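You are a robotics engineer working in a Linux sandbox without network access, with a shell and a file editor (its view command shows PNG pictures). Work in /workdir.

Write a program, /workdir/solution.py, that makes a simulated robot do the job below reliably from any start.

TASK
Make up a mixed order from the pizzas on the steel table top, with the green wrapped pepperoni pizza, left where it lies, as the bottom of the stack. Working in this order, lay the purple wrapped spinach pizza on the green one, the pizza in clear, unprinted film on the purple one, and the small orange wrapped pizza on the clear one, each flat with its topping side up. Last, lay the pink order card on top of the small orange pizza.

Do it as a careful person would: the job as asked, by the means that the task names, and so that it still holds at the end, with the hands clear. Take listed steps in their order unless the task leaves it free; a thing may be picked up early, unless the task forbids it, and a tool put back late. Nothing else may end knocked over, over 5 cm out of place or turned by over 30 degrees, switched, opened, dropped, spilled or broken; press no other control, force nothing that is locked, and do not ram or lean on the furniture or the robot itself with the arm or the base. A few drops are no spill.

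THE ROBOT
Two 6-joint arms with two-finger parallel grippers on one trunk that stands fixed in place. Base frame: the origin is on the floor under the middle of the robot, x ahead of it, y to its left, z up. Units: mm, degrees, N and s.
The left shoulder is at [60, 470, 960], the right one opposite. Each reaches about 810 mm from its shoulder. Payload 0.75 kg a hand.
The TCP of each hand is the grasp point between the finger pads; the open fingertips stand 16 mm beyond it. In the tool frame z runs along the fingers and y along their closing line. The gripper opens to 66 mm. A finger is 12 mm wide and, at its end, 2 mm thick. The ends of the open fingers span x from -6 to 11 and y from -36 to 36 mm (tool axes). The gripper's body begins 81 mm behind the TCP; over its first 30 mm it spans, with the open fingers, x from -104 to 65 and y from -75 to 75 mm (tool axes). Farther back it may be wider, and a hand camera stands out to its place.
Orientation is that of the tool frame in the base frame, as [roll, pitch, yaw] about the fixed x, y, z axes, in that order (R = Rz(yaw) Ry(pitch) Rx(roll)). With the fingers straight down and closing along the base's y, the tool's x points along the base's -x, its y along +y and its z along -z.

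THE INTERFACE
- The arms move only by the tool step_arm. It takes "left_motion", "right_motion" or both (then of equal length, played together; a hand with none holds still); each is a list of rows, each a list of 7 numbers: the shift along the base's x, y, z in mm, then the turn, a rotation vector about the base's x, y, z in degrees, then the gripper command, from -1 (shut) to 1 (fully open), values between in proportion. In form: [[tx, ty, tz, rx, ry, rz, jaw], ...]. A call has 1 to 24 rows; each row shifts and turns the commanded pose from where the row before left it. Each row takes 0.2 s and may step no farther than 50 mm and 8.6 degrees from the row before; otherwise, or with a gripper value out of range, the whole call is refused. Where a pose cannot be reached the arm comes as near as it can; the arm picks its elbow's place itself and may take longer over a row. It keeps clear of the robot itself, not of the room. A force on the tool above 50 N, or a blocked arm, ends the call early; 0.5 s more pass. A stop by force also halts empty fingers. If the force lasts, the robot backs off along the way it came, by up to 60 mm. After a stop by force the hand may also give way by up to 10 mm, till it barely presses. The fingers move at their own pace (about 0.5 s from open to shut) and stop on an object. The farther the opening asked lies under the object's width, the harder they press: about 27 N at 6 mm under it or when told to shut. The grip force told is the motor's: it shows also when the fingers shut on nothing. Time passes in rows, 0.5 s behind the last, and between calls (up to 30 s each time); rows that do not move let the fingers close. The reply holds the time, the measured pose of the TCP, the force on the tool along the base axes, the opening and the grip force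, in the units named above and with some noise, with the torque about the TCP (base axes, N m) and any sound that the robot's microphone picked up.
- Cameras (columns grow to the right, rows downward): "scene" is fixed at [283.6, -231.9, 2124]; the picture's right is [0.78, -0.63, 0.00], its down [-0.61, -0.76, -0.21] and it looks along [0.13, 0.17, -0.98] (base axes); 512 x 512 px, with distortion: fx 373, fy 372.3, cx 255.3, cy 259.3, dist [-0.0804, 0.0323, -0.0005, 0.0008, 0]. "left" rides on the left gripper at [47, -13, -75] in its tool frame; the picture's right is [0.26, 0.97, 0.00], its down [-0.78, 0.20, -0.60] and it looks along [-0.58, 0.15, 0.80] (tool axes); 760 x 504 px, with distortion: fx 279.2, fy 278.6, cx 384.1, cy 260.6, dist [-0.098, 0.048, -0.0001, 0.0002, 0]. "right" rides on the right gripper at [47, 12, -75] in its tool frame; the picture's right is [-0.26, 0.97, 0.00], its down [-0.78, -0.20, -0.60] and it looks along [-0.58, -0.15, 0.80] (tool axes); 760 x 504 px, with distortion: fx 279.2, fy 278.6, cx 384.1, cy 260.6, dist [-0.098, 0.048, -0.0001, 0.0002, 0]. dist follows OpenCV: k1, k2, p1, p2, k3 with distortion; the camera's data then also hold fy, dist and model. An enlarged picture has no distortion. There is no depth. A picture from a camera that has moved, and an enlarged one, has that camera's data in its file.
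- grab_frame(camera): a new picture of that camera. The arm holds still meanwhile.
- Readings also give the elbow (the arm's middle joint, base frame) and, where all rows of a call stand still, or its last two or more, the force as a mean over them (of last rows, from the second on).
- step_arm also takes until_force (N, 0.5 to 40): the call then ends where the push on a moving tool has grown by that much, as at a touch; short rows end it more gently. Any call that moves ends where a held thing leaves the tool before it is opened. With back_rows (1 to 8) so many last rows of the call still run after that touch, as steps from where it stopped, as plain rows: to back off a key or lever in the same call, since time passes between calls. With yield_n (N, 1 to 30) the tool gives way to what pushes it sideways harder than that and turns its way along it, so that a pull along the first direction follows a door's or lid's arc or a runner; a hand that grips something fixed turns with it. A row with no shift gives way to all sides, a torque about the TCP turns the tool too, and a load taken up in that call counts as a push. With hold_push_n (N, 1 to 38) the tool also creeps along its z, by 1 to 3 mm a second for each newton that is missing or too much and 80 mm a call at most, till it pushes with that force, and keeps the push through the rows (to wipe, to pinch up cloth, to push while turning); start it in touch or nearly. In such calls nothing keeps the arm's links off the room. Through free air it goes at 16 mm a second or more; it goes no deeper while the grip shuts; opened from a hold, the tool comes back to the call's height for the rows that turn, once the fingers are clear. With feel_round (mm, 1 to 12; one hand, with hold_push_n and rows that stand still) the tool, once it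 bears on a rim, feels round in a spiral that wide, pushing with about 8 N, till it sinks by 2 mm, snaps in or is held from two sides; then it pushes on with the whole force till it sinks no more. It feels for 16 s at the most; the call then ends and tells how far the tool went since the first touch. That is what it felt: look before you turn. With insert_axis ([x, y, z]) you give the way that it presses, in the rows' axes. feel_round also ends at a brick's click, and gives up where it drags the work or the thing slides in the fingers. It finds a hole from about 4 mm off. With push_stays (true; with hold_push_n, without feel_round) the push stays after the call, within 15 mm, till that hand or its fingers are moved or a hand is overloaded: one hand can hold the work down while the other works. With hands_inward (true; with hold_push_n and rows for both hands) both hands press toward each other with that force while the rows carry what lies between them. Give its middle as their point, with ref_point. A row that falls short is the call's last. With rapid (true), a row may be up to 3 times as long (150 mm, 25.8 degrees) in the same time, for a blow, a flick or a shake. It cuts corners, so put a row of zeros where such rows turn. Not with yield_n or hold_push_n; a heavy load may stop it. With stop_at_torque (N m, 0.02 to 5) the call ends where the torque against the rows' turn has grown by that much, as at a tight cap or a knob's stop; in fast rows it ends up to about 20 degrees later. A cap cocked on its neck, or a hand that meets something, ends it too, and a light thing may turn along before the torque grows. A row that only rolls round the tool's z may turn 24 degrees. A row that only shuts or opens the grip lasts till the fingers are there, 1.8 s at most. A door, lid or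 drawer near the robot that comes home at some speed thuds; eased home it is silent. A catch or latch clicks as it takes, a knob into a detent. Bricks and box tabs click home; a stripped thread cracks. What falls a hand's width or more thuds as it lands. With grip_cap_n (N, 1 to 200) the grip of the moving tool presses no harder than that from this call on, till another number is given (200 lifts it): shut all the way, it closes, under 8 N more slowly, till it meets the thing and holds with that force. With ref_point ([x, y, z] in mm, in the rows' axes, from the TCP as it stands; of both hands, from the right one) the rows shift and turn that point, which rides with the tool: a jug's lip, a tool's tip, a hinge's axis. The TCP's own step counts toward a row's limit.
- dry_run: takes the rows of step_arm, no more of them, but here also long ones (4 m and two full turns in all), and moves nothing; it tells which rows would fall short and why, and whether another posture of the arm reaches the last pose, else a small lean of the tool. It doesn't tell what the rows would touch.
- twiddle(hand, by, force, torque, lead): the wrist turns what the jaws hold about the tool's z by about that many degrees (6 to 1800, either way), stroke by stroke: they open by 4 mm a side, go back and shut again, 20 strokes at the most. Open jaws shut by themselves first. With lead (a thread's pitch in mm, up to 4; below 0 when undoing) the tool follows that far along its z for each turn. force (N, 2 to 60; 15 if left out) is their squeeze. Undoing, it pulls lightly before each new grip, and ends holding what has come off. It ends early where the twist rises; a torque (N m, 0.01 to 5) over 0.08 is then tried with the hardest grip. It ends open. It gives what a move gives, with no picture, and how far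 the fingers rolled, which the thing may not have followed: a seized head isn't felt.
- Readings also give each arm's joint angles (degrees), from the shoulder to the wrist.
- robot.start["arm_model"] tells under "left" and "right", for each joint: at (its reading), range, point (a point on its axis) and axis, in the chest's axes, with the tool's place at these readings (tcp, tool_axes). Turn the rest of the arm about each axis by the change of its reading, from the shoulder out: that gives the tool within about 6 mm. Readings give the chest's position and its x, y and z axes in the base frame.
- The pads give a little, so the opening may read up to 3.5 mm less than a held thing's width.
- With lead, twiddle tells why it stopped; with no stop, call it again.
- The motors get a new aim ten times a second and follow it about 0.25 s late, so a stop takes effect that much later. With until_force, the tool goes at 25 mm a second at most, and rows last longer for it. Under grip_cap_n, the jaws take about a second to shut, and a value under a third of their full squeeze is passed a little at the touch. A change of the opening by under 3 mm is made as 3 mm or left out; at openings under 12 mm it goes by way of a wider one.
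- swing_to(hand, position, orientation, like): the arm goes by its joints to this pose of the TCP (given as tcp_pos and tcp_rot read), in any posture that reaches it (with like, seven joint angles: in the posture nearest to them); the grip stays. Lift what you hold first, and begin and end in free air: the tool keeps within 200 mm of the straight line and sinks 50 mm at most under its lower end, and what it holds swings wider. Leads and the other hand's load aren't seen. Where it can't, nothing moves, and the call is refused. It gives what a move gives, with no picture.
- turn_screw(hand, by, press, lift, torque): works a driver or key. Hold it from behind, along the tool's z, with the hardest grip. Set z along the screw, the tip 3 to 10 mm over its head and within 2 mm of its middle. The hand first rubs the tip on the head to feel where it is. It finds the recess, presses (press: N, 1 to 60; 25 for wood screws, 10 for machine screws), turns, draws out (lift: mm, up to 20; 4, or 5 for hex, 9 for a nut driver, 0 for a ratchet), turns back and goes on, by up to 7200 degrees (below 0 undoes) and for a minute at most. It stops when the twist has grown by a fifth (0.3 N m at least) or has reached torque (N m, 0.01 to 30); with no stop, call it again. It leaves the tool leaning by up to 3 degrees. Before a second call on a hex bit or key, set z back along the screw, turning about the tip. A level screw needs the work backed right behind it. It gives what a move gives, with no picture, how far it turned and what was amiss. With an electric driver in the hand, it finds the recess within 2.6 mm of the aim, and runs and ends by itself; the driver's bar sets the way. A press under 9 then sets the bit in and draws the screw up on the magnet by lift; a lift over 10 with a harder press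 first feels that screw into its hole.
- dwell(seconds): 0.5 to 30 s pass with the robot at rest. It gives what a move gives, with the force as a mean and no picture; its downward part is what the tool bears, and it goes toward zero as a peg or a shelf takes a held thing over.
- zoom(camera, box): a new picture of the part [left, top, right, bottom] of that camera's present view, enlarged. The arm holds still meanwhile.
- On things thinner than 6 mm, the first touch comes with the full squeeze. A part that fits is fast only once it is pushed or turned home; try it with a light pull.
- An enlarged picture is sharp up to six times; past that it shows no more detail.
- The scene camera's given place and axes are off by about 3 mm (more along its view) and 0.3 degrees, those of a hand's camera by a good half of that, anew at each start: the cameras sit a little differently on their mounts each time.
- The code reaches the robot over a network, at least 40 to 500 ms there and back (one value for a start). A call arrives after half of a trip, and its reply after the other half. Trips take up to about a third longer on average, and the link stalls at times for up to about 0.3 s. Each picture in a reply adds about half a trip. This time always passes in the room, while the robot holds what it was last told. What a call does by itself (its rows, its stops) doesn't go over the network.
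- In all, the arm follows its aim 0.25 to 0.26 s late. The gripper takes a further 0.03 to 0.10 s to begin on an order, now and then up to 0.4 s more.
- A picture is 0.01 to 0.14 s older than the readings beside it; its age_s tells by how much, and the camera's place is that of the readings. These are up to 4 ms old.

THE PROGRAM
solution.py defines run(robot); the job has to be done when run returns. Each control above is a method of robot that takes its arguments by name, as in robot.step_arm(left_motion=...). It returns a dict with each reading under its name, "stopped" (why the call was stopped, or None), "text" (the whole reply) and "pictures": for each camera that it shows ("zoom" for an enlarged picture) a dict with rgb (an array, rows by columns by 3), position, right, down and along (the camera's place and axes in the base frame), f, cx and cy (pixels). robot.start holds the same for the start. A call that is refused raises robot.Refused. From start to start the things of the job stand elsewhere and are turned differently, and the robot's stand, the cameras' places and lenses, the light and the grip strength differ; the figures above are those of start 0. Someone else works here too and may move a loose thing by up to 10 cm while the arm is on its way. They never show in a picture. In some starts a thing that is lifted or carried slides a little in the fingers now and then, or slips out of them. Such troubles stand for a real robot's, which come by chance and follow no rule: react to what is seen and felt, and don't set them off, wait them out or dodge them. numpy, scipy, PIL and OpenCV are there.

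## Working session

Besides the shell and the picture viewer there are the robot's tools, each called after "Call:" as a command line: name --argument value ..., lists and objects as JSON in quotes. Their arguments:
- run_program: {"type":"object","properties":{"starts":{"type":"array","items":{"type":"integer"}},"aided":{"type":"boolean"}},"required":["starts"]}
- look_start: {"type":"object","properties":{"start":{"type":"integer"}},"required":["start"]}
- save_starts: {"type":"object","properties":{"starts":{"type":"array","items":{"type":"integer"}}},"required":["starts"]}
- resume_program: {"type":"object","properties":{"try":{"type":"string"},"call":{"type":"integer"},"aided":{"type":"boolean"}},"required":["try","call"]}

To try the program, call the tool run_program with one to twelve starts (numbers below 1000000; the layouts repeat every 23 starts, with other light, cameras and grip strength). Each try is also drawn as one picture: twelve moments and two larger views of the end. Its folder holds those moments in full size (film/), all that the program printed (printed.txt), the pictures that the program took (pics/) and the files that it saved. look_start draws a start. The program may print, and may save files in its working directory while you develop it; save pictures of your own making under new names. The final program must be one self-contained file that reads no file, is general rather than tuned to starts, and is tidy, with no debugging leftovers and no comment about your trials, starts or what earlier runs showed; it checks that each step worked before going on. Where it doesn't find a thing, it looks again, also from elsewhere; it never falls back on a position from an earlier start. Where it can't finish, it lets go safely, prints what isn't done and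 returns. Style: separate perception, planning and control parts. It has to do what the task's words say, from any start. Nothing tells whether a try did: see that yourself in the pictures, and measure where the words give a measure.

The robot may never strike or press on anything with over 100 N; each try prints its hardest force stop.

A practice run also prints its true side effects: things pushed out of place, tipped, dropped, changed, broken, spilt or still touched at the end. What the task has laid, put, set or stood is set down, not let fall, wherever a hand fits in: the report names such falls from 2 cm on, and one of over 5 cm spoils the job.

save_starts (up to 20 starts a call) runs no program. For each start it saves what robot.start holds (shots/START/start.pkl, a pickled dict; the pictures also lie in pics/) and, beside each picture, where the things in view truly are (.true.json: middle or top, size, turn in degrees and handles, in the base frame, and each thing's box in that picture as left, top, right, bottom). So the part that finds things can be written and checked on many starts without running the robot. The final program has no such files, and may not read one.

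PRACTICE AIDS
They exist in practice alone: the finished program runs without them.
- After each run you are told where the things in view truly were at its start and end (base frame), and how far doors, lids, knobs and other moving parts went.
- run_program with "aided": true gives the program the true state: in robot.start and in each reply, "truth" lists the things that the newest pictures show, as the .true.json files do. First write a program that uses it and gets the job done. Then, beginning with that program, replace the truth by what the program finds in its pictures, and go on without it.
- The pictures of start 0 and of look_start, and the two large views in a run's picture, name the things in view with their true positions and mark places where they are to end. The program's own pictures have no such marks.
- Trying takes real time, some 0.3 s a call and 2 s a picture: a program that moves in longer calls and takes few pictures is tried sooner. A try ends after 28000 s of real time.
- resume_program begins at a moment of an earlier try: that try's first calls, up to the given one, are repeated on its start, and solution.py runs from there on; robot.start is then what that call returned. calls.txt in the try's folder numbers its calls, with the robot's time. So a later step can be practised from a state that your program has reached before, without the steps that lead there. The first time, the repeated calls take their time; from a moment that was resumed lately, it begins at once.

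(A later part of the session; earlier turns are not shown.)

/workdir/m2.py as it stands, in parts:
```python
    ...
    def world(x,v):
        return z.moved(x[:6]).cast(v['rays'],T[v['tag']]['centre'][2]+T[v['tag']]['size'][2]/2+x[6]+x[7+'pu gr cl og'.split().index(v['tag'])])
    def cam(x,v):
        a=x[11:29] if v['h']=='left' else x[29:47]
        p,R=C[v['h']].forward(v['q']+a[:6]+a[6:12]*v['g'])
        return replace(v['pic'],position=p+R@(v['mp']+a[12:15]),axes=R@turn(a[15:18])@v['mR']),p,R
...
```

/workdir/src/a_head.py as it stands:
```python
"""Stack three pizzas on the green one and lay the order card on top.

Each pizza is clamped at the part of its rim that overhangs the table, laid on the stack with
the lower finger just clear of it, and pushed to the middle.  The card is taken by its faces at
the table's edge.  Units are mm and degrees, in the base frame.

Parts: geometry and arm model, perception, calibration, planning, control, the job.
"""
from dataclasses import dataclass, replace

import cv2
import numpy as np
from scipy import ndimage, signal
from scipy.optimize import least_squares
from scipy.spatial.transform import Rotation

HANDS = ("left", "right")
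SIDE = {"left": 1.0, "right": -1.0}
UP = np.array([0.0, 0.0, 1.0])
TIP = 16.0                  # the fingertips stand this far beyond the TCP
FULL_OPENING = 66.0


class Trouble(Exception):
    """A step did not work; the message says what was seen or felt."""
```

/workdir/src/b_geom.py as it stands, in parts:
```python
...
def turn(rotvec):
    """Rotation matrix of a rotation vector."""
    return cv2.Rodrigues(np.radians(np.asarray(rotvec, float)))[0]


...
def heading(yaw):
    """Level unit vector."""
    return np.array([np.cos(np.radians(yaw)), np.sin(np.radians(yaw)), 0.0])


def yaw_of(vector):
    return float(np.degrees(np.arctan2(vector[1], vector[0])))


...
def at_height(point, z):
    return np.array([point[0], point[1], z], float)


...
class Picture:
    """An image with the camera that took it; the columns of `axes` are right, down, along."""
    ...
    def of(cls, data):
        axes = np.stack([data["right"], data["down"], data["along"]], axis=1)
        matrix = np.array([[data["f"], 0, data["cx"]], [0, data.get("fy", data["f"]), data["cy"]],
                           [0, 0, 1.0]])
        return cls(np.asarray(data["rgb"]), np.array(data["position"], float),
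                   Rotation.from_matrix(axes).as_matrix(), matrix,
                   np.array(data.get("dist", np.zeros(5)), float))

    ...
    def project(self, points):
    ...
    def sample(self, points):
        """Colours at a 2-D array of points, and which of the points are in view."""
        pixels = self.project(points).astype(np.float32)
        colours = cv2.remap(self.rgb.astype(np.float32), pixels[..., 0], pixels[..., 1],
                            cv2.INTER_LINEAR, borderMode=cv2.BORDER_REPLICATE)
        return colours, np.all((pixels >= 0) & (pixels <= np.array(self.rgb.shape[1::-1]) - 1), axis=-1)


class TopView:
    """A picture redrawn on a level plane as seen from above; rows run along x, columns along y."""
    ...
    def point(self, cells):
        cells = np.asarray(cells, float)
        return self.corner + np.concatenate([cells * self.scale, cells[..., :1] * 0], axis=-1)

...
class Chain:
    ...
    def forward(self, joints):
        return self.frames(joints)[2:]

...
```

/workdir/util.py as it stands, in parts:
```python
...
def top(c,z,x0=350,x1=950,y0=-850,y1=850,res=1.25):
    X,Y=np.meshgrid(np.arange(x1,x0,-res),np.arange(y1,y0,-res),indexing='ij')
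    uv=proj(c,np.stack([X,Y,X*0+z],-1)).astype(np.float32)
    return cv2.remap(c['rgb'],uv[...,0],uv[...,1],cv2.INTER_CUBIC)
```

```bash
cd /workdir; cat > m3.py <<'E'
src=open('m2.py').read()
src=src[:src.index('    def cam(')]+'''
    import copy
    def cam(x,v):
        a=x[11:47] if v['h']=='left' else x[47:83]
        c=copy.copy(C[v['h']]); c.pivots=c.pivots.copy()
        up=c.pivots[2]-c.pivots[1]; fo=c.pivots[4]-c.pivots[2]
        d1=up/306*a[24]+c.axes[1]*a[26]; d2=fo/300*a[25]
        c.pivots[2:]+=d1; c.pivots[3:]+=d2; c.tcp=c.tcp+d1+d2
        p,R=c.forward(v['q']+a[:6]+a[6:12]*v['g']+a[27:33]*np.tanh(v['g']/.005))
        B=turn(a[21:24]); p=c.shoulder+B@(p-c.shoulder)+a[18:21]; R=B@R
        K=v['pic'].matrix.copy(); K[0,0]*=1+a[33]/100; K[1,1]*=1+a[33]/100; K[:2,2]+=a[34:36]
        return replace(v['pic'],matrix=K,position=p+R@(v['mp']+a[12:15]),axes=R@turn(a[15:18])@v['mR']),p,R
    e=1e-3
    for name,ex in (('plain',{}),('nomount',{12:e,13:e,14:e}),('base',{18:3,19:3,20:3,21:.5,22:.5}),('links',{24:3,25:3,26:3}),('lash',{29:1,30:1,31:1}),('toolrot',{15:3,16:3,12:8,13:8,14:8}),('intr',{33:2,34:5,35:5})):
        a=np.r_[[3]*6,1,3,3,20,20,1,2,2,2,.2,.2,.2,[e]*18]
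        for k,v in ex.items(): a[k]=v
        sig=np.r_[4,4,6,.3,.3,.3,2,1,1,1,1,np.tile(a,2)]; on=sig>e
        def full(y):
            x=sig*0; x[on]=y; return x
        f=lambda y: np.concatenate([(cam(full(y),v)[0].project(world(full(y),v))-v['uv']).ravel()*np.sqrt(10/len(v['uv'])) for v in V]+[y/sig[on]])
        r=least_squares(f,sig[on]*0,x_scale=sig[on],max_nfev=8); x=full(r.x); ks=[12,13,14]+list(ex)
        print(ds[-1][-3:],name,'%.1f'%r.cost,x[6:11],x[11:47][ks],x[47:][ks])
'''
exec(src)
E
python3 m3.py
cat > m4.py <<'E'
exec(open('src/a_head.py').read()+open('src/b_geom.py').read())
import pickle
rows=[]
for s in (0,5,16,7):
    st=pickle.load(open(f'shots/{s}/start.pkl','rb')); r=[]
    for h in HANDS:
        pic=Picture.of(st['pictures'][h]); p=np.array(st[h+'_tcp_pos']); R=Rotation.from_euler('xyz',st[h+'_tcp_rot'],degrees=True).as_matrix()
        print(s,h,(R.T@(pic.position-p)).round(1),pic.matrix[0],pic.rgb.shape)
        for sy in(-1,1):
            u=pic.project(p+np.array([[x,sy*y,16] for x in(-6,0,6,11) for y in(33,36)])@R.T); c=u.mean(0).astype(int)
            im=cv2.resize(pic.rgb[c[1]-35:c[1]+35,c[0]-35:c[0]+35],None,fx=3,fy=3,interpolation=cv2.INTER_CUBIC); im=(255*(im/255)**.6).astype(np.uint8)
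            for a in u: cv2.circle(im,tuple(((a-c+35.5)*3).astype(int)),2,(255,0,0),-1)
            r.append(im)
    rows.append(np.hstack(r))
cv2.imwrite('pics/v.png',np.vstack(rows)[:,:,::-1])
E
python3 m4.py
```

```text
rt0 plain 388.5 [-2.5 -0.3  1.  -1.6  0.2] [-5.6 -0.8  5.8] [-1.2 -1.4 -4.9]
rt0 nomount 731.6 [-3.   0.  -0.9  0.6 -0.5] [0. 0. 0. 0. 0. 0.] [0. 0. 0. 0. 0. 0.]
rt0 base 370.4 [-0.7  0.4  1.1 -1.1 -0.6] [-5.4 -1.1  6.5 -1.6  2.   0.7 -0.1 -0.3] [-0.3 -0.6 -4.1  3.3 -0.7  0.1  0.5 -0.5]
rt0 links 378.3 [-1.5 -0.2  1.  -1.4  0.3] [-5.4 -0.6  5.7 -0.6 -2.4 -0. ] [-0.1 -1.  -4.3 -0.6 -0.5  1. ]
rt0 lash 372.5 [-2.6 -0.2  1.  -1.5  0. ] [-5.5 -0.7  5.8  0.1 -0.   0. ] [-0.2 -0.7 -4.3  0.1 -0.2  0.4]
rt0 toolrot 372.2 [-2.1 -0.3  1.2 -1.7  0.2] [-5.8 -1.   6.1 -0.2 -0.3 -5.8 -1.   6.1] [-1.3 -1.3 -5.1  0.5 -0.4 -1.3 -1.3 -5.1]
rt0 intr 387.0 [-2.5 -0.3  1.1 -1.6  0.2] [-5.6 -0.4  6.5 -0.3  0.6 -0.5] [-1.2 -1.6 -4.5 -0.1 -0.2 -0.4]
rt5 plain 55.9 [-1.2  0.8 -0.6 -1.5  1. ] [-1.6 -1.1  2.8] [ 0.9 -0.7 -1.4]
rt5 nomount 84.8 [-2.9  0.4 -0.9 -1.6  1.4] [0. 0. 0. 0. 0. 0.] [0. 0. 0. 0. 0. 0.]
rt5 base 50.4 [-0.7  0.4 -0.4 -1.   0.8] [-1.8 -0.8  2.1  0.5 -0.5  2.1  0.3  0.3] [ 0.4 -0.3 -1.5 -1.6  1.1 -0.6  0.4 -0.3]
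rt5 links 54.7 [-1.6  0.8 -0.5 -1.7  1. ] [-1.6 -1.1  2.8 -0.   0.9  0.3] [ 0.6 -0.9 -1.6  0.6  0.8  0. ]
rt5 lash 51.0 [-1.2  1.  -0.3 -1.4  0.4] [-1.7 -1.1  2.9 -0.1  0.   0. ] [ 1.6 -0.7 -0.7  0.  -0.2  0.2]
rt5 toolrot 51.8 [-0.6  0.8 -0.4 -1.5  1. ] [-1.6 -1.5  3.2 -0.3 -0.3 -1.6 -1.5  3.2] [ 1.1 -0.6 -1.4  0.1 -0.2  1.1 -0.6 -1.4]
rt5 intr 54.8 [-0.9  0.8 -0.5 -1.5  1. ] [-1.6 -1.2  2.7  0.2 -0.4 -0.6] [ 0.7 -0.8 -0.3 -0.3 -0.2 -1. ]
t16 plain 30.2 [-0.3  0.1 -0.5  0.1  0.2] [ 1.  -1.4 -2.6] [ 0.2 -0.5 -0.6]
t16 nomount 42.7 [-0.   0.4 -0.8  0.3  0. ] [0. 0. 0. 0. 0. 0.] [0. 0. 0. 0. 0. 0.]
t16 base 28.2 [-0.3  0.2 -0.3 -0.1  0.2] [ 1.1 -1.  -2.9 -0.4 -0.9  1.  -0.1  0.1] [-0.1 -0.4 -0.7 -0.4  0.7 -0.4  0.4 -0.1]
t16 links 29.4 [-0.1  0.1 -0.7  0.2  0.3] [ 1.1 -1.3 -2.6  0.8 -0.2  0.2] [ 0.1 -0.2 -0.6 -0.2  0.   0.4]
t16 lash 29.4 [-0.3  0.1 -0.6  0.1  0.2] [ 1.  -1.4 -2.5 -0.  -0.   0.4] [ 0.1 -0.7 -0.7 -0.  -0.  -0.1]
t16 toolrot 28.0 [ 0.2  0.1 -0.5  0.2  0.3] [ 1.3 -2.2 -2.6 -0.3 -0.   1.3 -2.2 -2.6] [ 0.5 -0.5 -0.7  0.2 -0.1  0.5 -0.5 -0.7]
t16 intr 27.8 [ 0.1  0.1 -0.5  0.1  0.4] [ 0.8 -1.1 -0.5 -0.6 -0.3 -1.5] [ 0.3 -0.3 -0.  -0.2  0.9 -1. ]
0 left [ 47.1 -11.8 -76.2] [279.2   0.  384.1] (504, 760, 3)
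0 right [ 45.6  12.9 -75.4] [279.2   0.  384.1] (504, 760, 3)
5 left [ 47.3 -11.4 -76.3] [279.2   0.  384.1] (504, 760, 3)
5 right [ 45.8  12.9 -75.5] [279.2   0.  384.1] (504, 760, 3)
16 left [ 47.1 -11.7 -76.3] [279.2   0.  384.1] (504, 760, 3)
16 right [ 45.6  13.1 -75.5] [279.2   0.  384.1] (504, 760, 3)
7 left [ 47.5 -11.4 -76.3] [279.2   0.  384.1] (504, 760, 3)
7 right [ 45.6  13.  -75.3] [279.2   0.  384.1] (504, 760, 3)
```

View /workdir/pics/v.png

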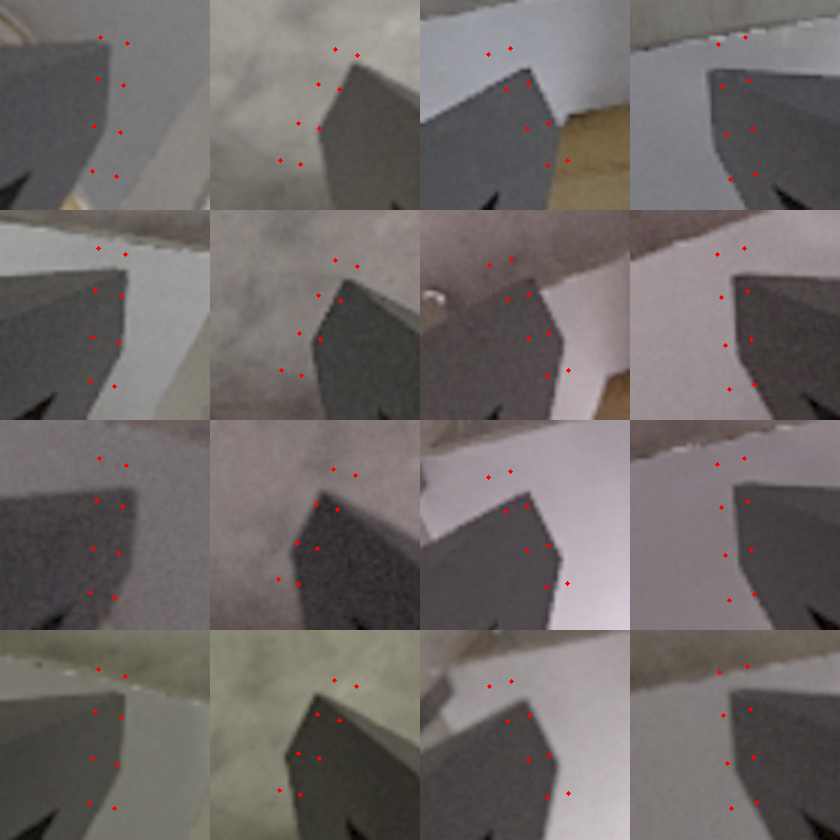

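```bash
cd /workdir; cat > p1.py <<'E'
exec(open('src/a_head.py').read()+open('src/b_geom.py').read()+open('match_dev.py').read())
import pickle,glob
from scipy.optimize import minimize
np.set_printoptions(precision=3,suppress=True,linewidth=200)
rows=[]
th=np.radians(np.arange(0,360,1.)); 
for d in sorted(glob.glob('runs/006_*')):
    L=pickle.load(open(d+'/log.pkl','rb')); st=pickle.load(open(d+'/start.pkl','rb'))
    T=dict(zip('pu gr cl og cd'.split(),st['truth'])); Z={l['tag']:Picture.of(l['pic']) for l in L if l['cam']=='zoom'}
    r=[]
    for n in 'pu gr cl og'.split():
        t=T[n]; R=t['size'][0]/2; c=np.array(t['centre'])+[0,0,t['size'][2]/2*(n!='cl')]; fr=np.arange(.68,1.1,.0025)
        pol=lambda x: Z[n].sample(c+np.r_[x,0]+R*fr[:,None,None]*np.stack([np.cos(th),np.sin(th),0*th],-1))[0]
        sc=lambda x: -np.sum(np.diff(pol(x).mean(1)[:105 if n!='cl' else 999],axis=0)**2)
        x=min(([a,b] for a in range(-21,22,3) for b in range(-24,25,3)),key=sc); x=minimize(sc,x,method='Nelder-Mead',options=dict(initial_simplex=x+np.array([[0,0],[1,0],[0,1.]]))).x
        p=pol(x); g=np.linalg.norm(np.diff(p,axis=0),axis=2); g=(g/(g+3)).mean(1); pk=signal.find_peaks(g,prominence=.05)[0]
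        print(d[-2:],n,x,fr[pk]+.00125,g[pk].round(2)); r.append(p)
    rows.append(np.vstack(r))
cv2.imwrite('pics/v.png',np.hstack(rows)[:,:,::-1])
E
python3 p1.py
```

```text
t0 pu [ 3.197 -2.83 ] [0.699 0.754 0.776 0.849 0.906 0.946 0.971] [0.38 0.91 0.58 0.9  0.73 0.79 0.74]
t0 gr [ 3.043 -1.22 ] [0.699 0.754 0.776 0.849 0.906 0.946 0.979] [0.36 0.9  0.58 0.89 0.74 0.81 0.78]
t0 cl [-0.136 -3.07 ] [0.819 0.969 1.019] [0.43 0.65 0.46]
t0 og [3.782 0.158] [0.686 0.744 0.764 0.836 0.891 0.939 0.976] [0.35 0.81 0.53 0.78 0.67 0.8  0.74]
16 pu [-5.713 -8.362] [0.701 0.759 0.781 0.854 0.911 0.949] [0.47 0.92 0.65 0.9  0.76 0.8 ]
16 gr [-5.948 -9.193] [0.706 0.759 0.784 0.854 0.911 0.949] [0.47 0.92 0.65 0.91 0.77 0.81]
16 cl [-6.641 -7.399] [0.954 0.981] [0.84 0.75]
16 og [ -5.244 -10.809] [0.696 0.751 0.846 0.904 0.949] [0.42 0.83 0.82 0.69 0.77]
t5 pu [-1.698 -1.429] [0.701 0.756 0.779 0.849 0.909 0.946 0.974] [0.39 0.94 0.61 0.93 0.78 0.85 0.75]
t5 gr [-2.517 -1.355] [0.701 0.756 0.779 0.851 0.909 0.946 0.974] [0.42 0.92 0.62 0.91 0.78 0.83 0.89]
t5 cl [-1.509  0.338] [0.844 0.949] [0.5  0.83]
t5 og [-3.528 -1.819] [0.689 0.744 0.766 0.836 0.894 0.939 0.969] [0.41 0.86 0.56 0.83 0.73 0.82 0.72][ WARN:0@21.053] global loadsave.cpp:1063 imwrite_ Unsupported depth image for selected encoder is fallbacked to CV_8U.
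```

View /workdir/pics/v.png

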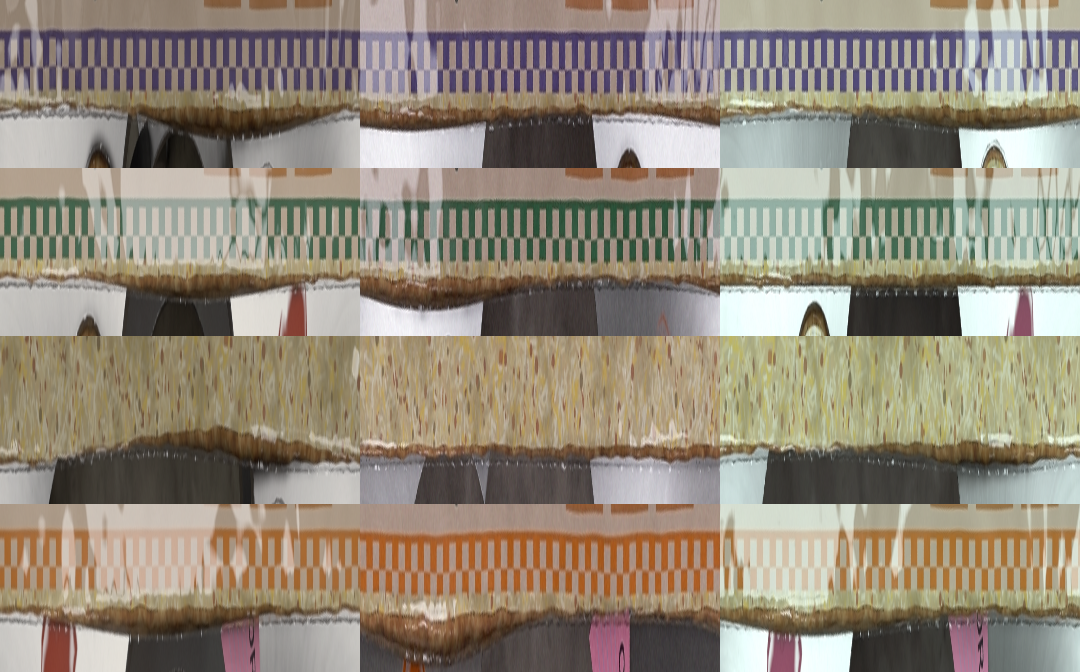

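```bash
cd /workdir; cat > src/c_perc.py <<'E'
# ------------------------------------------------------------------ perception

@dataclass(frozen=True)
class Kind:
    """What a sort of pizza looks like; `thickness` and `circle` are shares of its radius."""
    name: str
    radii: tuple        # the least and the greatest radius to look for
    thickness: float
    circle: float       # where its top turns darker outward: the label's ring, or the crust
    hue: float = None   # of the label's ring against the label's ground; None without a label


GREEN = Kind("green pizza", (122, 162), 0.147, 0.756, -165)
PURPLE = Kind("purple pizza", (122, 162), 0.147, 0.756, -90)
CLEAR = Kind("clear-wrapped pizza", (119, 158), 0.115, 0.946)
ORANGE = Kind("orange pizza", (104, 140), 0.170, 0.746, 55)
STACK_ORDER = (GREEN, PURPLE, CLEAR, ORANGE)
CARD_SIZE = np.array([127.0, 76.0])
CARD_THICKNESS = 2.0
SPOKES = np.array([heading(angle) for angle in range(0, 360, 2)])


@dataclass
class Pizza:
    kind: Kind
    top: np.ndarray     # the middle of its upper face
    radius: float

    @property
    def thickness(self):
        return self.kind.thickness * self.radius

    @property
    def middle(self):
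        return self.top - UP * self.thickness / 2


@dataclass
class Card:
    corners: np.ndarray

    @property
    def middle(self):
        return self.corners.mean(axis=0)


@dataclass
class Table:
    point: np.ndarray   # on the near edge of its top
    inward: np.ndarray

    @property
    def z(self):
        return self.point[2]

    @property
    def along(self):
        return np.cross(UP, self.inward)

    def depth(self, points):
        """How far points lie inside the near edge."""
        return (points - self.point) @ self.inward


def tint(rgb):
    """Redness and yellowness of colours, whatever their brightness."""
    red, green, blue = np.moveaxis(rgb, -1, 0)
    return np.stack([red - green, (red + green) / 2 - blue], axis=-1) / (rgb.mean(axis=-1, keepdims=True) + 10)


def slopes(view, blur, floor):
    """Which way a view gets brighter, as vectors that reach length one at clear edges."""
    grey = view.rgb.mean(axis=2)
    slope = np.dstack([ndimage.gaussian_filter(grey, blur, order=order) for order in ((1, 0), (0, 1))])
    return slope * (view.valid / (np.linalg.norm(slope, axis=2) + floor))[..., None]


def circle_candidates(view, radii, count):
    """Centres and radii of the best circles at which a view turns darker outward."""
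    slope = slopes(view, 0.8, 3.0)
    half = int(max(radii) / view.scale) + 2
    offsets = np.moveaxis(np.indices((2 * half + 1,) * 2), 0, -1) - half
    distance = np.maximum(np.linalg.norm(offsets, axis=2), 1)
    scores = []
    for radius in radii:
        ring = np.clip(1 - np.abs(distance - radius / view.scale), 0, 1)
        kernel = offsets * (ring / ring.sum() / distance)[..., None]
        scores.append(signal.fftconvolve(slope, kernel, mode="same", axes=(0, 1)).sum(axis=2))
    best, which = np.max(scores, axis=0), np.argmax(scores, axis=0)
    cells = np.argwhere((best == ndimage.maximum_filter(best, 7)) & (best > 0.2))
    cells = sorted(map(tuple, cells), key=lambda cell: -best[cell])[:count]
    return [(view.point(cell), radii[which[cell]]) for cell in cells]


def trace_circle(picture, centre, radius):
    """Refine a circle along spokes; returns its centre, its radius and the share of it that shows."""
    for window in (5.0, 3.0):
        steps = radius + np.arange(-window - 2, window + 2, 0.25)
        grey = picture.sample(centre + SPOKES[:, None] * steps[:, None])[0].mean(axis=2)
        fall = -ndimage.gaussian_filter1d(grey, 3, axis=1, order=1)[:, 8:-8] * 4
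        clear = fall.max(axis=1) > 2
        if clear.sum() < 20:
            return centre, radius, 0.0
        rim = (centre + SPOKES * steps[8:-8][fall.argmax(axis=1), None])[clear, :2]
        fit = least_squares(lambda c: np.linalg.norm(rim - c[:2], axis=1) - c[2],
                            np.r_[centre[:2], radius], loss="cauchy", f_scale=0.7)
        centre, radius = at_height(fit.x, centre[2]), fit.x[2]
    return centre, radius, np.sum(np.abs(fit.fun) < 1.8) / len(SPOKES)


def looks_like(picture, pizza):
    """Whether the colours inside a circle are those of the pizza's kind."""
    def band(inner, outer):
        shares = np.linspace(inner, outer, 8)[:, None]
        return picture.sample(pizza.top + SPOKES[:, None] * shares * pizza.radius)[0]

    ground, ring = band(0.71, 0.735), band(0.765, 0.89)
    contrast = tint(ring).mean(axis=(0, 1)) - tint(ground).mean(axis=(0, 1))
    darker = np.median(1 - ring.mean(axis=(1, 2)) / (ground.mean(axis=(1, 2)) + 1))
    yellow = np.median(tint(band(0.2, 0.9))[..., 1]) - np.percentile(tint(band(1.1, 1.4))[..., 1], 30)
    DBG.append((pizza.kind.name, round(yaw_of(contrast)), round(float(np.linalg.norm(contrast)),2), round(float(darker),2), round(float(yellow),2)))  #DEV
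    if pizza.kind.hue is None:
        return np.linalg.norm(contrast) < 0.07 and darker < 0.04 and yellow > 0.03
    return contrast @ heading(pizza.kind.hue)[:2] > max(0.04, 0.85 * np.linalg.norm(contrast))


def find_pizza(picture, kind, near, reach, radius=None):
    """The pizza of a kind whose top lies level, within `reach` of `near` and at its height."""
    radii = np.arange(*kind.radii, 3.0) if radius is None else radius * np.array([0.97, 0.985, 1, 1.015, 1.03])
    view = TopView(picture, near, np.add(reach, radii[-1]), 2.5)
    best, best_share = None, 0.45
    for centre, size in circle_candidates(view, radii * kind.circle, 12):
        centre, size, share = trace_circle(picture, centre, size)
        pizza = Pizza(kind, centre, size / kind.circle)
        if share > best_share and looks_like(picture, pizza):
            best, best_share = pizza, share
    DBG.append(('share', round(float(best_share),2)))  #DEV
    return best


def edge_contrast(picture, table, spots, gap):
    """How much brighter it is just inside a line than just outside, at spots on it."""
    colours, valid = picture.sample(spots[:, None] + table.inward * np.array([[gap], [-gap]]))
    grey = colours.mean(axis=2) + 10
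    return np.log(grey[:, 0] / grey[:, 1]) * valid.all(axis=1)


def bare_spots(table, pizzas, step):
    """Spots of a line, along the row of pizzas, that none of them covers."""
    ends = [(pizza.top - table.point) @ table.along for pizza in pizzas]
    spots = table.point + table.along * np.arange(min(ends) - 60, max(ends) + 60, step)[:, None]
    for pizza in pizzas:
        spots = spots[np.linalg.norm((spots - pizza.top)[:, :2], axis=1) > pizza.radius + 12]
    return spots


def find_table(picture, pizzas, z):
    """The table's near edge: going outward, the first long line at which bright turns dark."""
    row = at_height(np.mean([pizza.top for pizza in pizzas], axis=0), z)
    lines, scores = [], []
    for back in np.arange(30, 230, 2.0):
        fan = [Table(row - heading(yaw) * back, heading(yaw)) for yaw in np.arange(-12, 12.1, 0.4)]
        fits = [np.mean(np.clip(edge_contrast(picture, line, bare_spots(line, pizzas, 5), 4), -0.4, 0.4))
                for line in fan]
        lines.append(fan[np.argmax(fits)])
        scores.append(max(fits))
    found = signal.find_peaks(scores, height=max(0.12, 0.8 * max(scores)), distance=10)[0]
    return lines[found[0]] if len(found) else None


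def trace_table(pictures, table, pizzas):
    """Refine the table's edge in enlarged pictures."""
    spots, shifts, found = bare_spots(table, pizzas, 2), np.arange(-7, 7.1, 0.25), []
    for picture in pictures:
        contrast = np.array([edge_contrast(picture, table, spots + table.inward * shift, 0.8)
                             * picture.sample((spots + table.inward * shift)[None])[0][0].mean(axis=1)
                             for shift in shifts])
        clear = contrast.max(axis=0) > 12
        found += zip((spots[clear] - table.point) @ table.along, shifts[contrast.argmax(axis=0)][clear])
    if len(found) < 20:
        return table
    along, across = np.transpose(found)
    shift, skew = least_squares(lambda x: x[0] + x[1] * along - across, [0, 0], loss="cauchy").x
    inward = table.inward - table.along * skew
    return Table(table.point + table.inward * shift, inward / np.linalg.norm(inward))


def find_card(picture, near, reach, shown=0.85):
    """The pink card within `reach` of `near`, if at least the share `shown` of it is in sight."""
    view = TopView(picture, near, np.add(reach, 80), 1.0 if np.max(reach) < 250 else 2.5)
    rgb = cv2.GaussianBlur(view.rgb, (0, 0), 1.0)
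    rgb = rgb / np.median((picture.rgb + 1.0) / (picture.rgb.mean(axis=2, keepdims=True) + 1), axis=(0, 1))
    red, green, blue = np.moveaxis(rgb, -1, 0)
    pink = np.minimum(red - green, 2 * (blue - green) + 0.5 * (red - green)) * view.valid
    patches, count = ndimage.label(ndimage.binary_opening((pink > 0.13 * red + 5) & (green > 0.42 * red),
                                                          iterations=2))
    best, best_fill = None, 0.0
    for label in 1 + np.flatnonzero(np.bincount(patches.ravel())[1:] * view.scale ** 2 > 2000):
        patch = patches == label
        patch = ndimage.binary_dilation(patch, iterations=3) & (pink > np.median(pink[patch]) / 2)
        cells = np.argwhere(ndimage.binary_fill_holes(patch)).astype(np.float32)
        box = cv2.minAreaRect(cells)
        size = np.sort(box[1])[::-1] * view.scale / CARD_SIZE
        fill = len(cells) / (box[1][0] * box[1][1] + 1)
        DBG.append(('card', size.round(2), round(fill,2), np.median(rgb[patch],axis=0).round()))  #DEV
        if size.max() < 1.2 and size.prod() * fill > shown and fill > best_fill:
            best, best_fill = Card(view.point(cv2.boxPoints(box))), fill
    return best


E
cat match_dev.py >> src/c_perc.py; printf '\n\n' >> src/c_perc.py
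cat > dev.py <<'E'
import glob,pickle,json,time,sys,os
DBG=[]
exec(''.join(open(f).read() for f in sorted(glob.glob('src/[a-y]_*.py'))))
np.set_printoptions(precision=1,suppress=True,linewidth=200)
E
cat > p2.py <<'E'
exec(open('dev.py').read())
for s in sorted(int(s) for s in os.listdir('shots')):
    st=pickle.load(open(f'shots/{s}/start.pkl','rb')); T=json.load(open(f'shots/{s}/pics/000_scene.true.json'))['things']
    pic=Picture.of(st['pictures']['scene']); o=f'{s}:'; t0=time.time(); P=[]
    for k,t in zip((PURPLE,GREEN,CLEAR,ORANGE),T):
        DBG.clear(); p=find_pizza(pic,k,np.array([680,50,t['foot_top_z'][1]]),(260,760))
        o+=f" {None if p is None else np.r_[p.top[:2]-t['centre'][:2],p.radius-t['size'][0]/2].round().astype(int)}"+(str(DBG) if p is None else '')
        if p: sh=DBG[-1][1]; looks_like(pic,p); o+=f'{sh} {DBG[-1][1:3] if k.hue else DBG[-1][2:]}'; P.append(p)
    tb=find_table(pic,P,T[0]['foot_top_z'][0]); DBG.clear()
    c=find_card(pic,np.array([680,50,tb.z]),(260,760),.5)
    print(o,'| edge %.1f %.1f'%(yaw_of(tb.inward)-T[4]['yaw']-90,tb.depth(c.corners).min()),c.middle-T[4]['centre'],'%.1fs'%(time.time()-t0)); print('      ',[(str(d[1]),d[2],str(d[3])) for d in DBG],[round(p.radius-tb.depth(p.top)) for p in P])
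E
python3 p2.py
```

```text
Traceback (most recent call last):
  File "/workdir/p2.py", line 9, in <module>
    tb=find_table(pic,P,T[0]['foot_top_z'][0]); DBG.clear()
  File "<string>", line 344, in find_table
  File "<string>", line 324, in edge_contrast
  File "<string>", line 108, in sample
cv2.error: OpenCV(4.12.0) /io/opencv/modules/imgproc/src/imgwarp.cpp:1703: error: (-215:Assertion failed) !_map1.empty() in function 'remap'
```

```bash
cd /workdir; python3 - <<'E'
s=open('src/c_perc.py').read()
s=s.replace("np.arange(min(ends) - 60, max(ends) + 60, step)","np.arange(min(ends) - 200, max(ends) + 60, step)")
s=s.replace("""fits = [np.mean(np.clip(edge_contrast(picture, line, bare_spots(line, pizzas, 5), 4), -0.4, 0.4))""","""fits = [np.sum(np.clip(edge_contrast(picture, line, bare_spots(line, pizzas, 5), 4), -0.8, 0.8))""")
s=s.replace("height=max(0.12, 0.8 * max(scores))","height=max(4.0, 0.6 * max(scores))")
s=s.replace("    return lines[found[0]]","    DBG.append([(int(i*2+30),round(float(scores[i]))) for i in signal.find_peaks(scores,height=3,distance=10)[0]])  #DEV\n    return lines[found[0]]")
open('src/c_perc.py','w').write(s)
s=open('p2.py').read()
s=s.replace("[0]); DBG.clear()","[0]); o+=str(DBG[-1]); DBG.clear()")
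open('p2.py','w').write(s)
E
python3 p2.py
```

```text
0: [ 3 -1 -1]0.94 (-87, 0.12) [ 3  0 -1]0.88 (-166, 0.08) [  40 -301  -26]0.95 (0.03, 0.02, 0.09) [ 3  2 -1]0.73 (56, 0.1)[(42, 9), (64, 11), (86, 27), (120, 13), (142, 37), (168, 16), (192, 7)] | edge -0.6 -2.8 [ 4.  -2.5 -1. ] 3.2s
       [('[1. 1.]', 0.85, '[189. 140. 165.]')] [62, 58, 32, 39]
1: [-1  7 -1]0.81 (-83, 0.09) [ 0  7 -1]0.76 (-160, 0.06) [  84 -373  -27]0.8 (0.03, 0.02, 0.09) [-2  8 -1]0.72 (63, 0.1)[(50, 10), (72, 12), (102, 26), (140, 23), (224, 8)] | edge -0.8 -6.2 [-1.2  5.7 -2. ] 3.3s
       [('[1.  1.1]', 0.86, '[204. 144. 196.]')] [42, 50, 12, 38]
2: [-1 -1  0]0.99 (-80, 0.12) [ 0 -1  0]0.96 (-163, 0.09) [-2 -2  0]0.93 (0.01, -0.0, 0.26) [-1 -1 -1]0.95 (56, 0.19)[(32, 11), (52, 13), (82, 37), (102, 14), (128, 12), (148, 10), (168, 7), (196, 13), (226, 6)] | edge -0.8 -5.9 [-1.7 -3.8 -2. ] 3.5s
       [('[1. 1.]', 0.91, '[180. 127. 144.]')] [48, 50, 41, 39]
5: [-3 -2 -1]0.94 (-89, 0.13) [-4 -2 -1]0.95 (-166, 0.08) [-3 -3  0]0.81 (0.01, -0.01, 0.26) [-5 -2 -1]0.88 (57, 0.11)[(34, 11), (56, 13), (90, 37), (120, 15), (142, 14), (168, 11), (220, 4)] | edge -0.8 -2.9 [-5.4 -7.8 -2. ] 3.2s
       [('[1.  1.1]', 0.84, '[209. 147. 178.]'), ('[0.7 1.1]', 0.82, '[169.  97. 122.]')] [58, 55, 58, 37]
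6: [ 0 -8 -1]0.99 (-75, 0.09) [ 2 -7 -1]0.93 (-173, 0.08) [ 0 -9  0]0.93 (0.01, -0.0, 0.23) [ 3 -6 -1]0.91 (55, 0.17)[(48, 14), (72, 33), (98, 18), (118, 15), (140, 11), (172, 7), (204, 11), (224, 6)] | edge -0.8 -2.0 [  2.6 -12.6  -1. ] 3.1s
       [('[1. 1.]', 0.83, '[197. 136. 161.]')] [60, 56, 113, 36]
7: [-8  9 -1]0.97 (-81, 0.1) [-8  9 -1]0.86 (-168, 0.08) [  56 -293  -27]0.97 (0.03, 0.01, 0.09) [-8 12 -2]0.89 (56, 0.16)[(34, 6), (62, 9), (100, 28), (120, 10), (140, 10), (196, 6), (222, 8)] | edge -1.0 -3.9 [-9.8  1.5 -2. ] 3.1s
       [('[0.9 1. ]', 0.88, '[175. 127. 155.]'), ('[0.7 0.8]', 0.81, '[146.  90. 101.]')] [43, 51, 13, 39]
8: [ 1  0 -1]0.96 (-87, 0.13) [ 3  1 -1]0.92 (-169, 0.14) [ 0 -1  0]0.96 (0.01, -0.0, 0.28) [ 5  3 -1]0.93 (59, 0.2)[(46, 11), (78, 23), (102, 12), (132, 17), (156, 7), (180, 20), (218, 14)] | edge -0.2 -2.8 [ 5.8 -9.2 -1. ] 3.4s
       [('[0.9 1. ]', 0.88, '[171. 119. 143.]'), ('[0.7 1. ]', 0.78, '[122.  57.  54.]')] [53, 52, 103, 35]
9: [ 36 307  29]0.93 (-96, 0.14) [-2  1 -1]0.91 (-159, 0.08) [-3  1  0]0.94 (0.01, -0.0, 0.24) [-1  1 -1]0.88 (61, 0.13)[(44, 12), (86, 31), (124, 18), (150, 8), (186, 5), (212, 5)] | edge 0.0 -6.7 [-3.1 -4.2 -1. ] 3.6s
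       [('[1.  1.1]', 0.89, '[218. 154. 185.]'), ('[0.7 1.1]', 0.83, '[124.  73.  81.]')] [74, 46, 41, 41]
12: [0 5 0]0.97 (-85, 0.16) [0 4 0]0.98 (-171, 0.13) [0 6 1]0.96 (0.01, -0.0, 0.28) [0 3 0]0.92 (55, 0.17)[(48, 14), (84, 40), (120, 16), (150, 15), (182, 19), (214, 9)] | edge -0.4 -1.8 [-1.3  1.3 -2. ] 3.6s
       [('[1. 1.]', 0.95, '[187. 126. 150.]'), ('[0.7 1.1]', 0.81, '[143.  67.  88.]')] [47, 49, 40, 37]
13: [8 0 0]0.99 (-80, 0.15) [ 8 -2  0]0.96 (-156, 0.08) [7 1 1]0.94 (0.01, -0.0, 0.27) [ 9 -3  0]0.89 (60, 0.13)[(44, 13), (70, 39), (90, 15), (114, 14), (140, 9), (180, 4), (214, 4)] | edge 0.0 -4.2 [ 9.  -6.8 -2. ] 3.6s
       [('[1. 1.]', 0.92, '[185. 128. 150.]'), ('[0.7 1.1]', 0.83, '[151.  78.  96.]')] [53, 48, 97, 41]
14: [ 0 -2  0]0.96 (-87, 0.15) [ 0 -1  0]0.94 (-170, 0.11) [-1 -2  0]0.92 (0.01, -0.01, 0.25) [ 1 -1 -1]0.92 (58, 0.16)[(34, 9), (56, 10), (90, 37), (118, 13), (144, 13), (164, 16), (186, 9), (216, 14)] | edge -0.6 -4.9 [-0.5 -4.9 -2. ] 3.5s
       [('[1. 1.]', 0.91, '[187. 132. 153.]')] [40, 45, 27, 39]
15: [  14 -572   10]0.93 (-99, 0.17) [-3  0  0]0.99 (-177, 0.11) [-5  1  0]0.89 (0.01, -0.0, 0.29) [-2  1 -1]0.92 (55, 0.22)[(46, 10), (66, 19), (88, 39), (118, 22), (142, 17), (180, 13), (204, 15)] | edge -0.6 -1.3 [-2.2 -3.7 -2. ] 3.6s
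       [('[1.  1.1]', 0.9, '[194. 129. 162.]'), ('[0.8 1.1]', 0.85, '[151.  74.  87.]')] [66, 44, 28, 36]
16: [ -6 -10   0]0.97 (-89, 0.12) [ -6 -11   0]0.94 (-172, 0.13) [-6 -9  0]0.94 (0.01, 0.0, 0.27) [ -5 -12   0]0.92 (53, 0.17)[(62, 19), (84, 34), (124, 11), (148, 11), (188, 8), (222, 15)] | edge -0.6 -3.2 [ -7.5 -20.   -2. ] 3.5s
       [('[1.  1.1]', 0.92, '[191. 127. 154.]')] [46, 47, 44, 35]
18: [  4 -11  -1]0.98 (-89, 0.18) [  5 -11  -1]0.98 (-175, 0.18) [  98 -660  -26]0.96 (0.04, 0.01, 0.06) [  7 -11  -1]0.94 (56, 0.21)[(46, 7), (66, 9), (88, 18), (114, 12), (134, 20), (156, 11), (178, 13), (206, 11), (226, 10)] | edge -1.0 -3.5 [  6.5 -26.   -2. ] 3.3s
       [('[0.9 1.1]', 0.88, '[219. 151. 184.]')] [66, 59, 31, 38]
19: [-1  3 -1]0.91 (-89, 0.11) [-1  5 -1]0.92 (-170, 0.11) [  89 -642  -27]0.92 (0.03, 0.01, 0.08) [-1  5 -2]0.87 (59, 0.12)[(34, 8), (54, 9), (76, 11), (108, 38), (130, 15), (150, 12), (196, 10)] | edge 0.0 -0.5 [ 1.8 -1.2 -2. ] 3.3s
       [('[1. 1.]', 0.87, '[210. 156. 191.]'), ('[0.7 1.1]', 0.78, '[142.  66.  65.]')] [33, 36, 4, 40]
```

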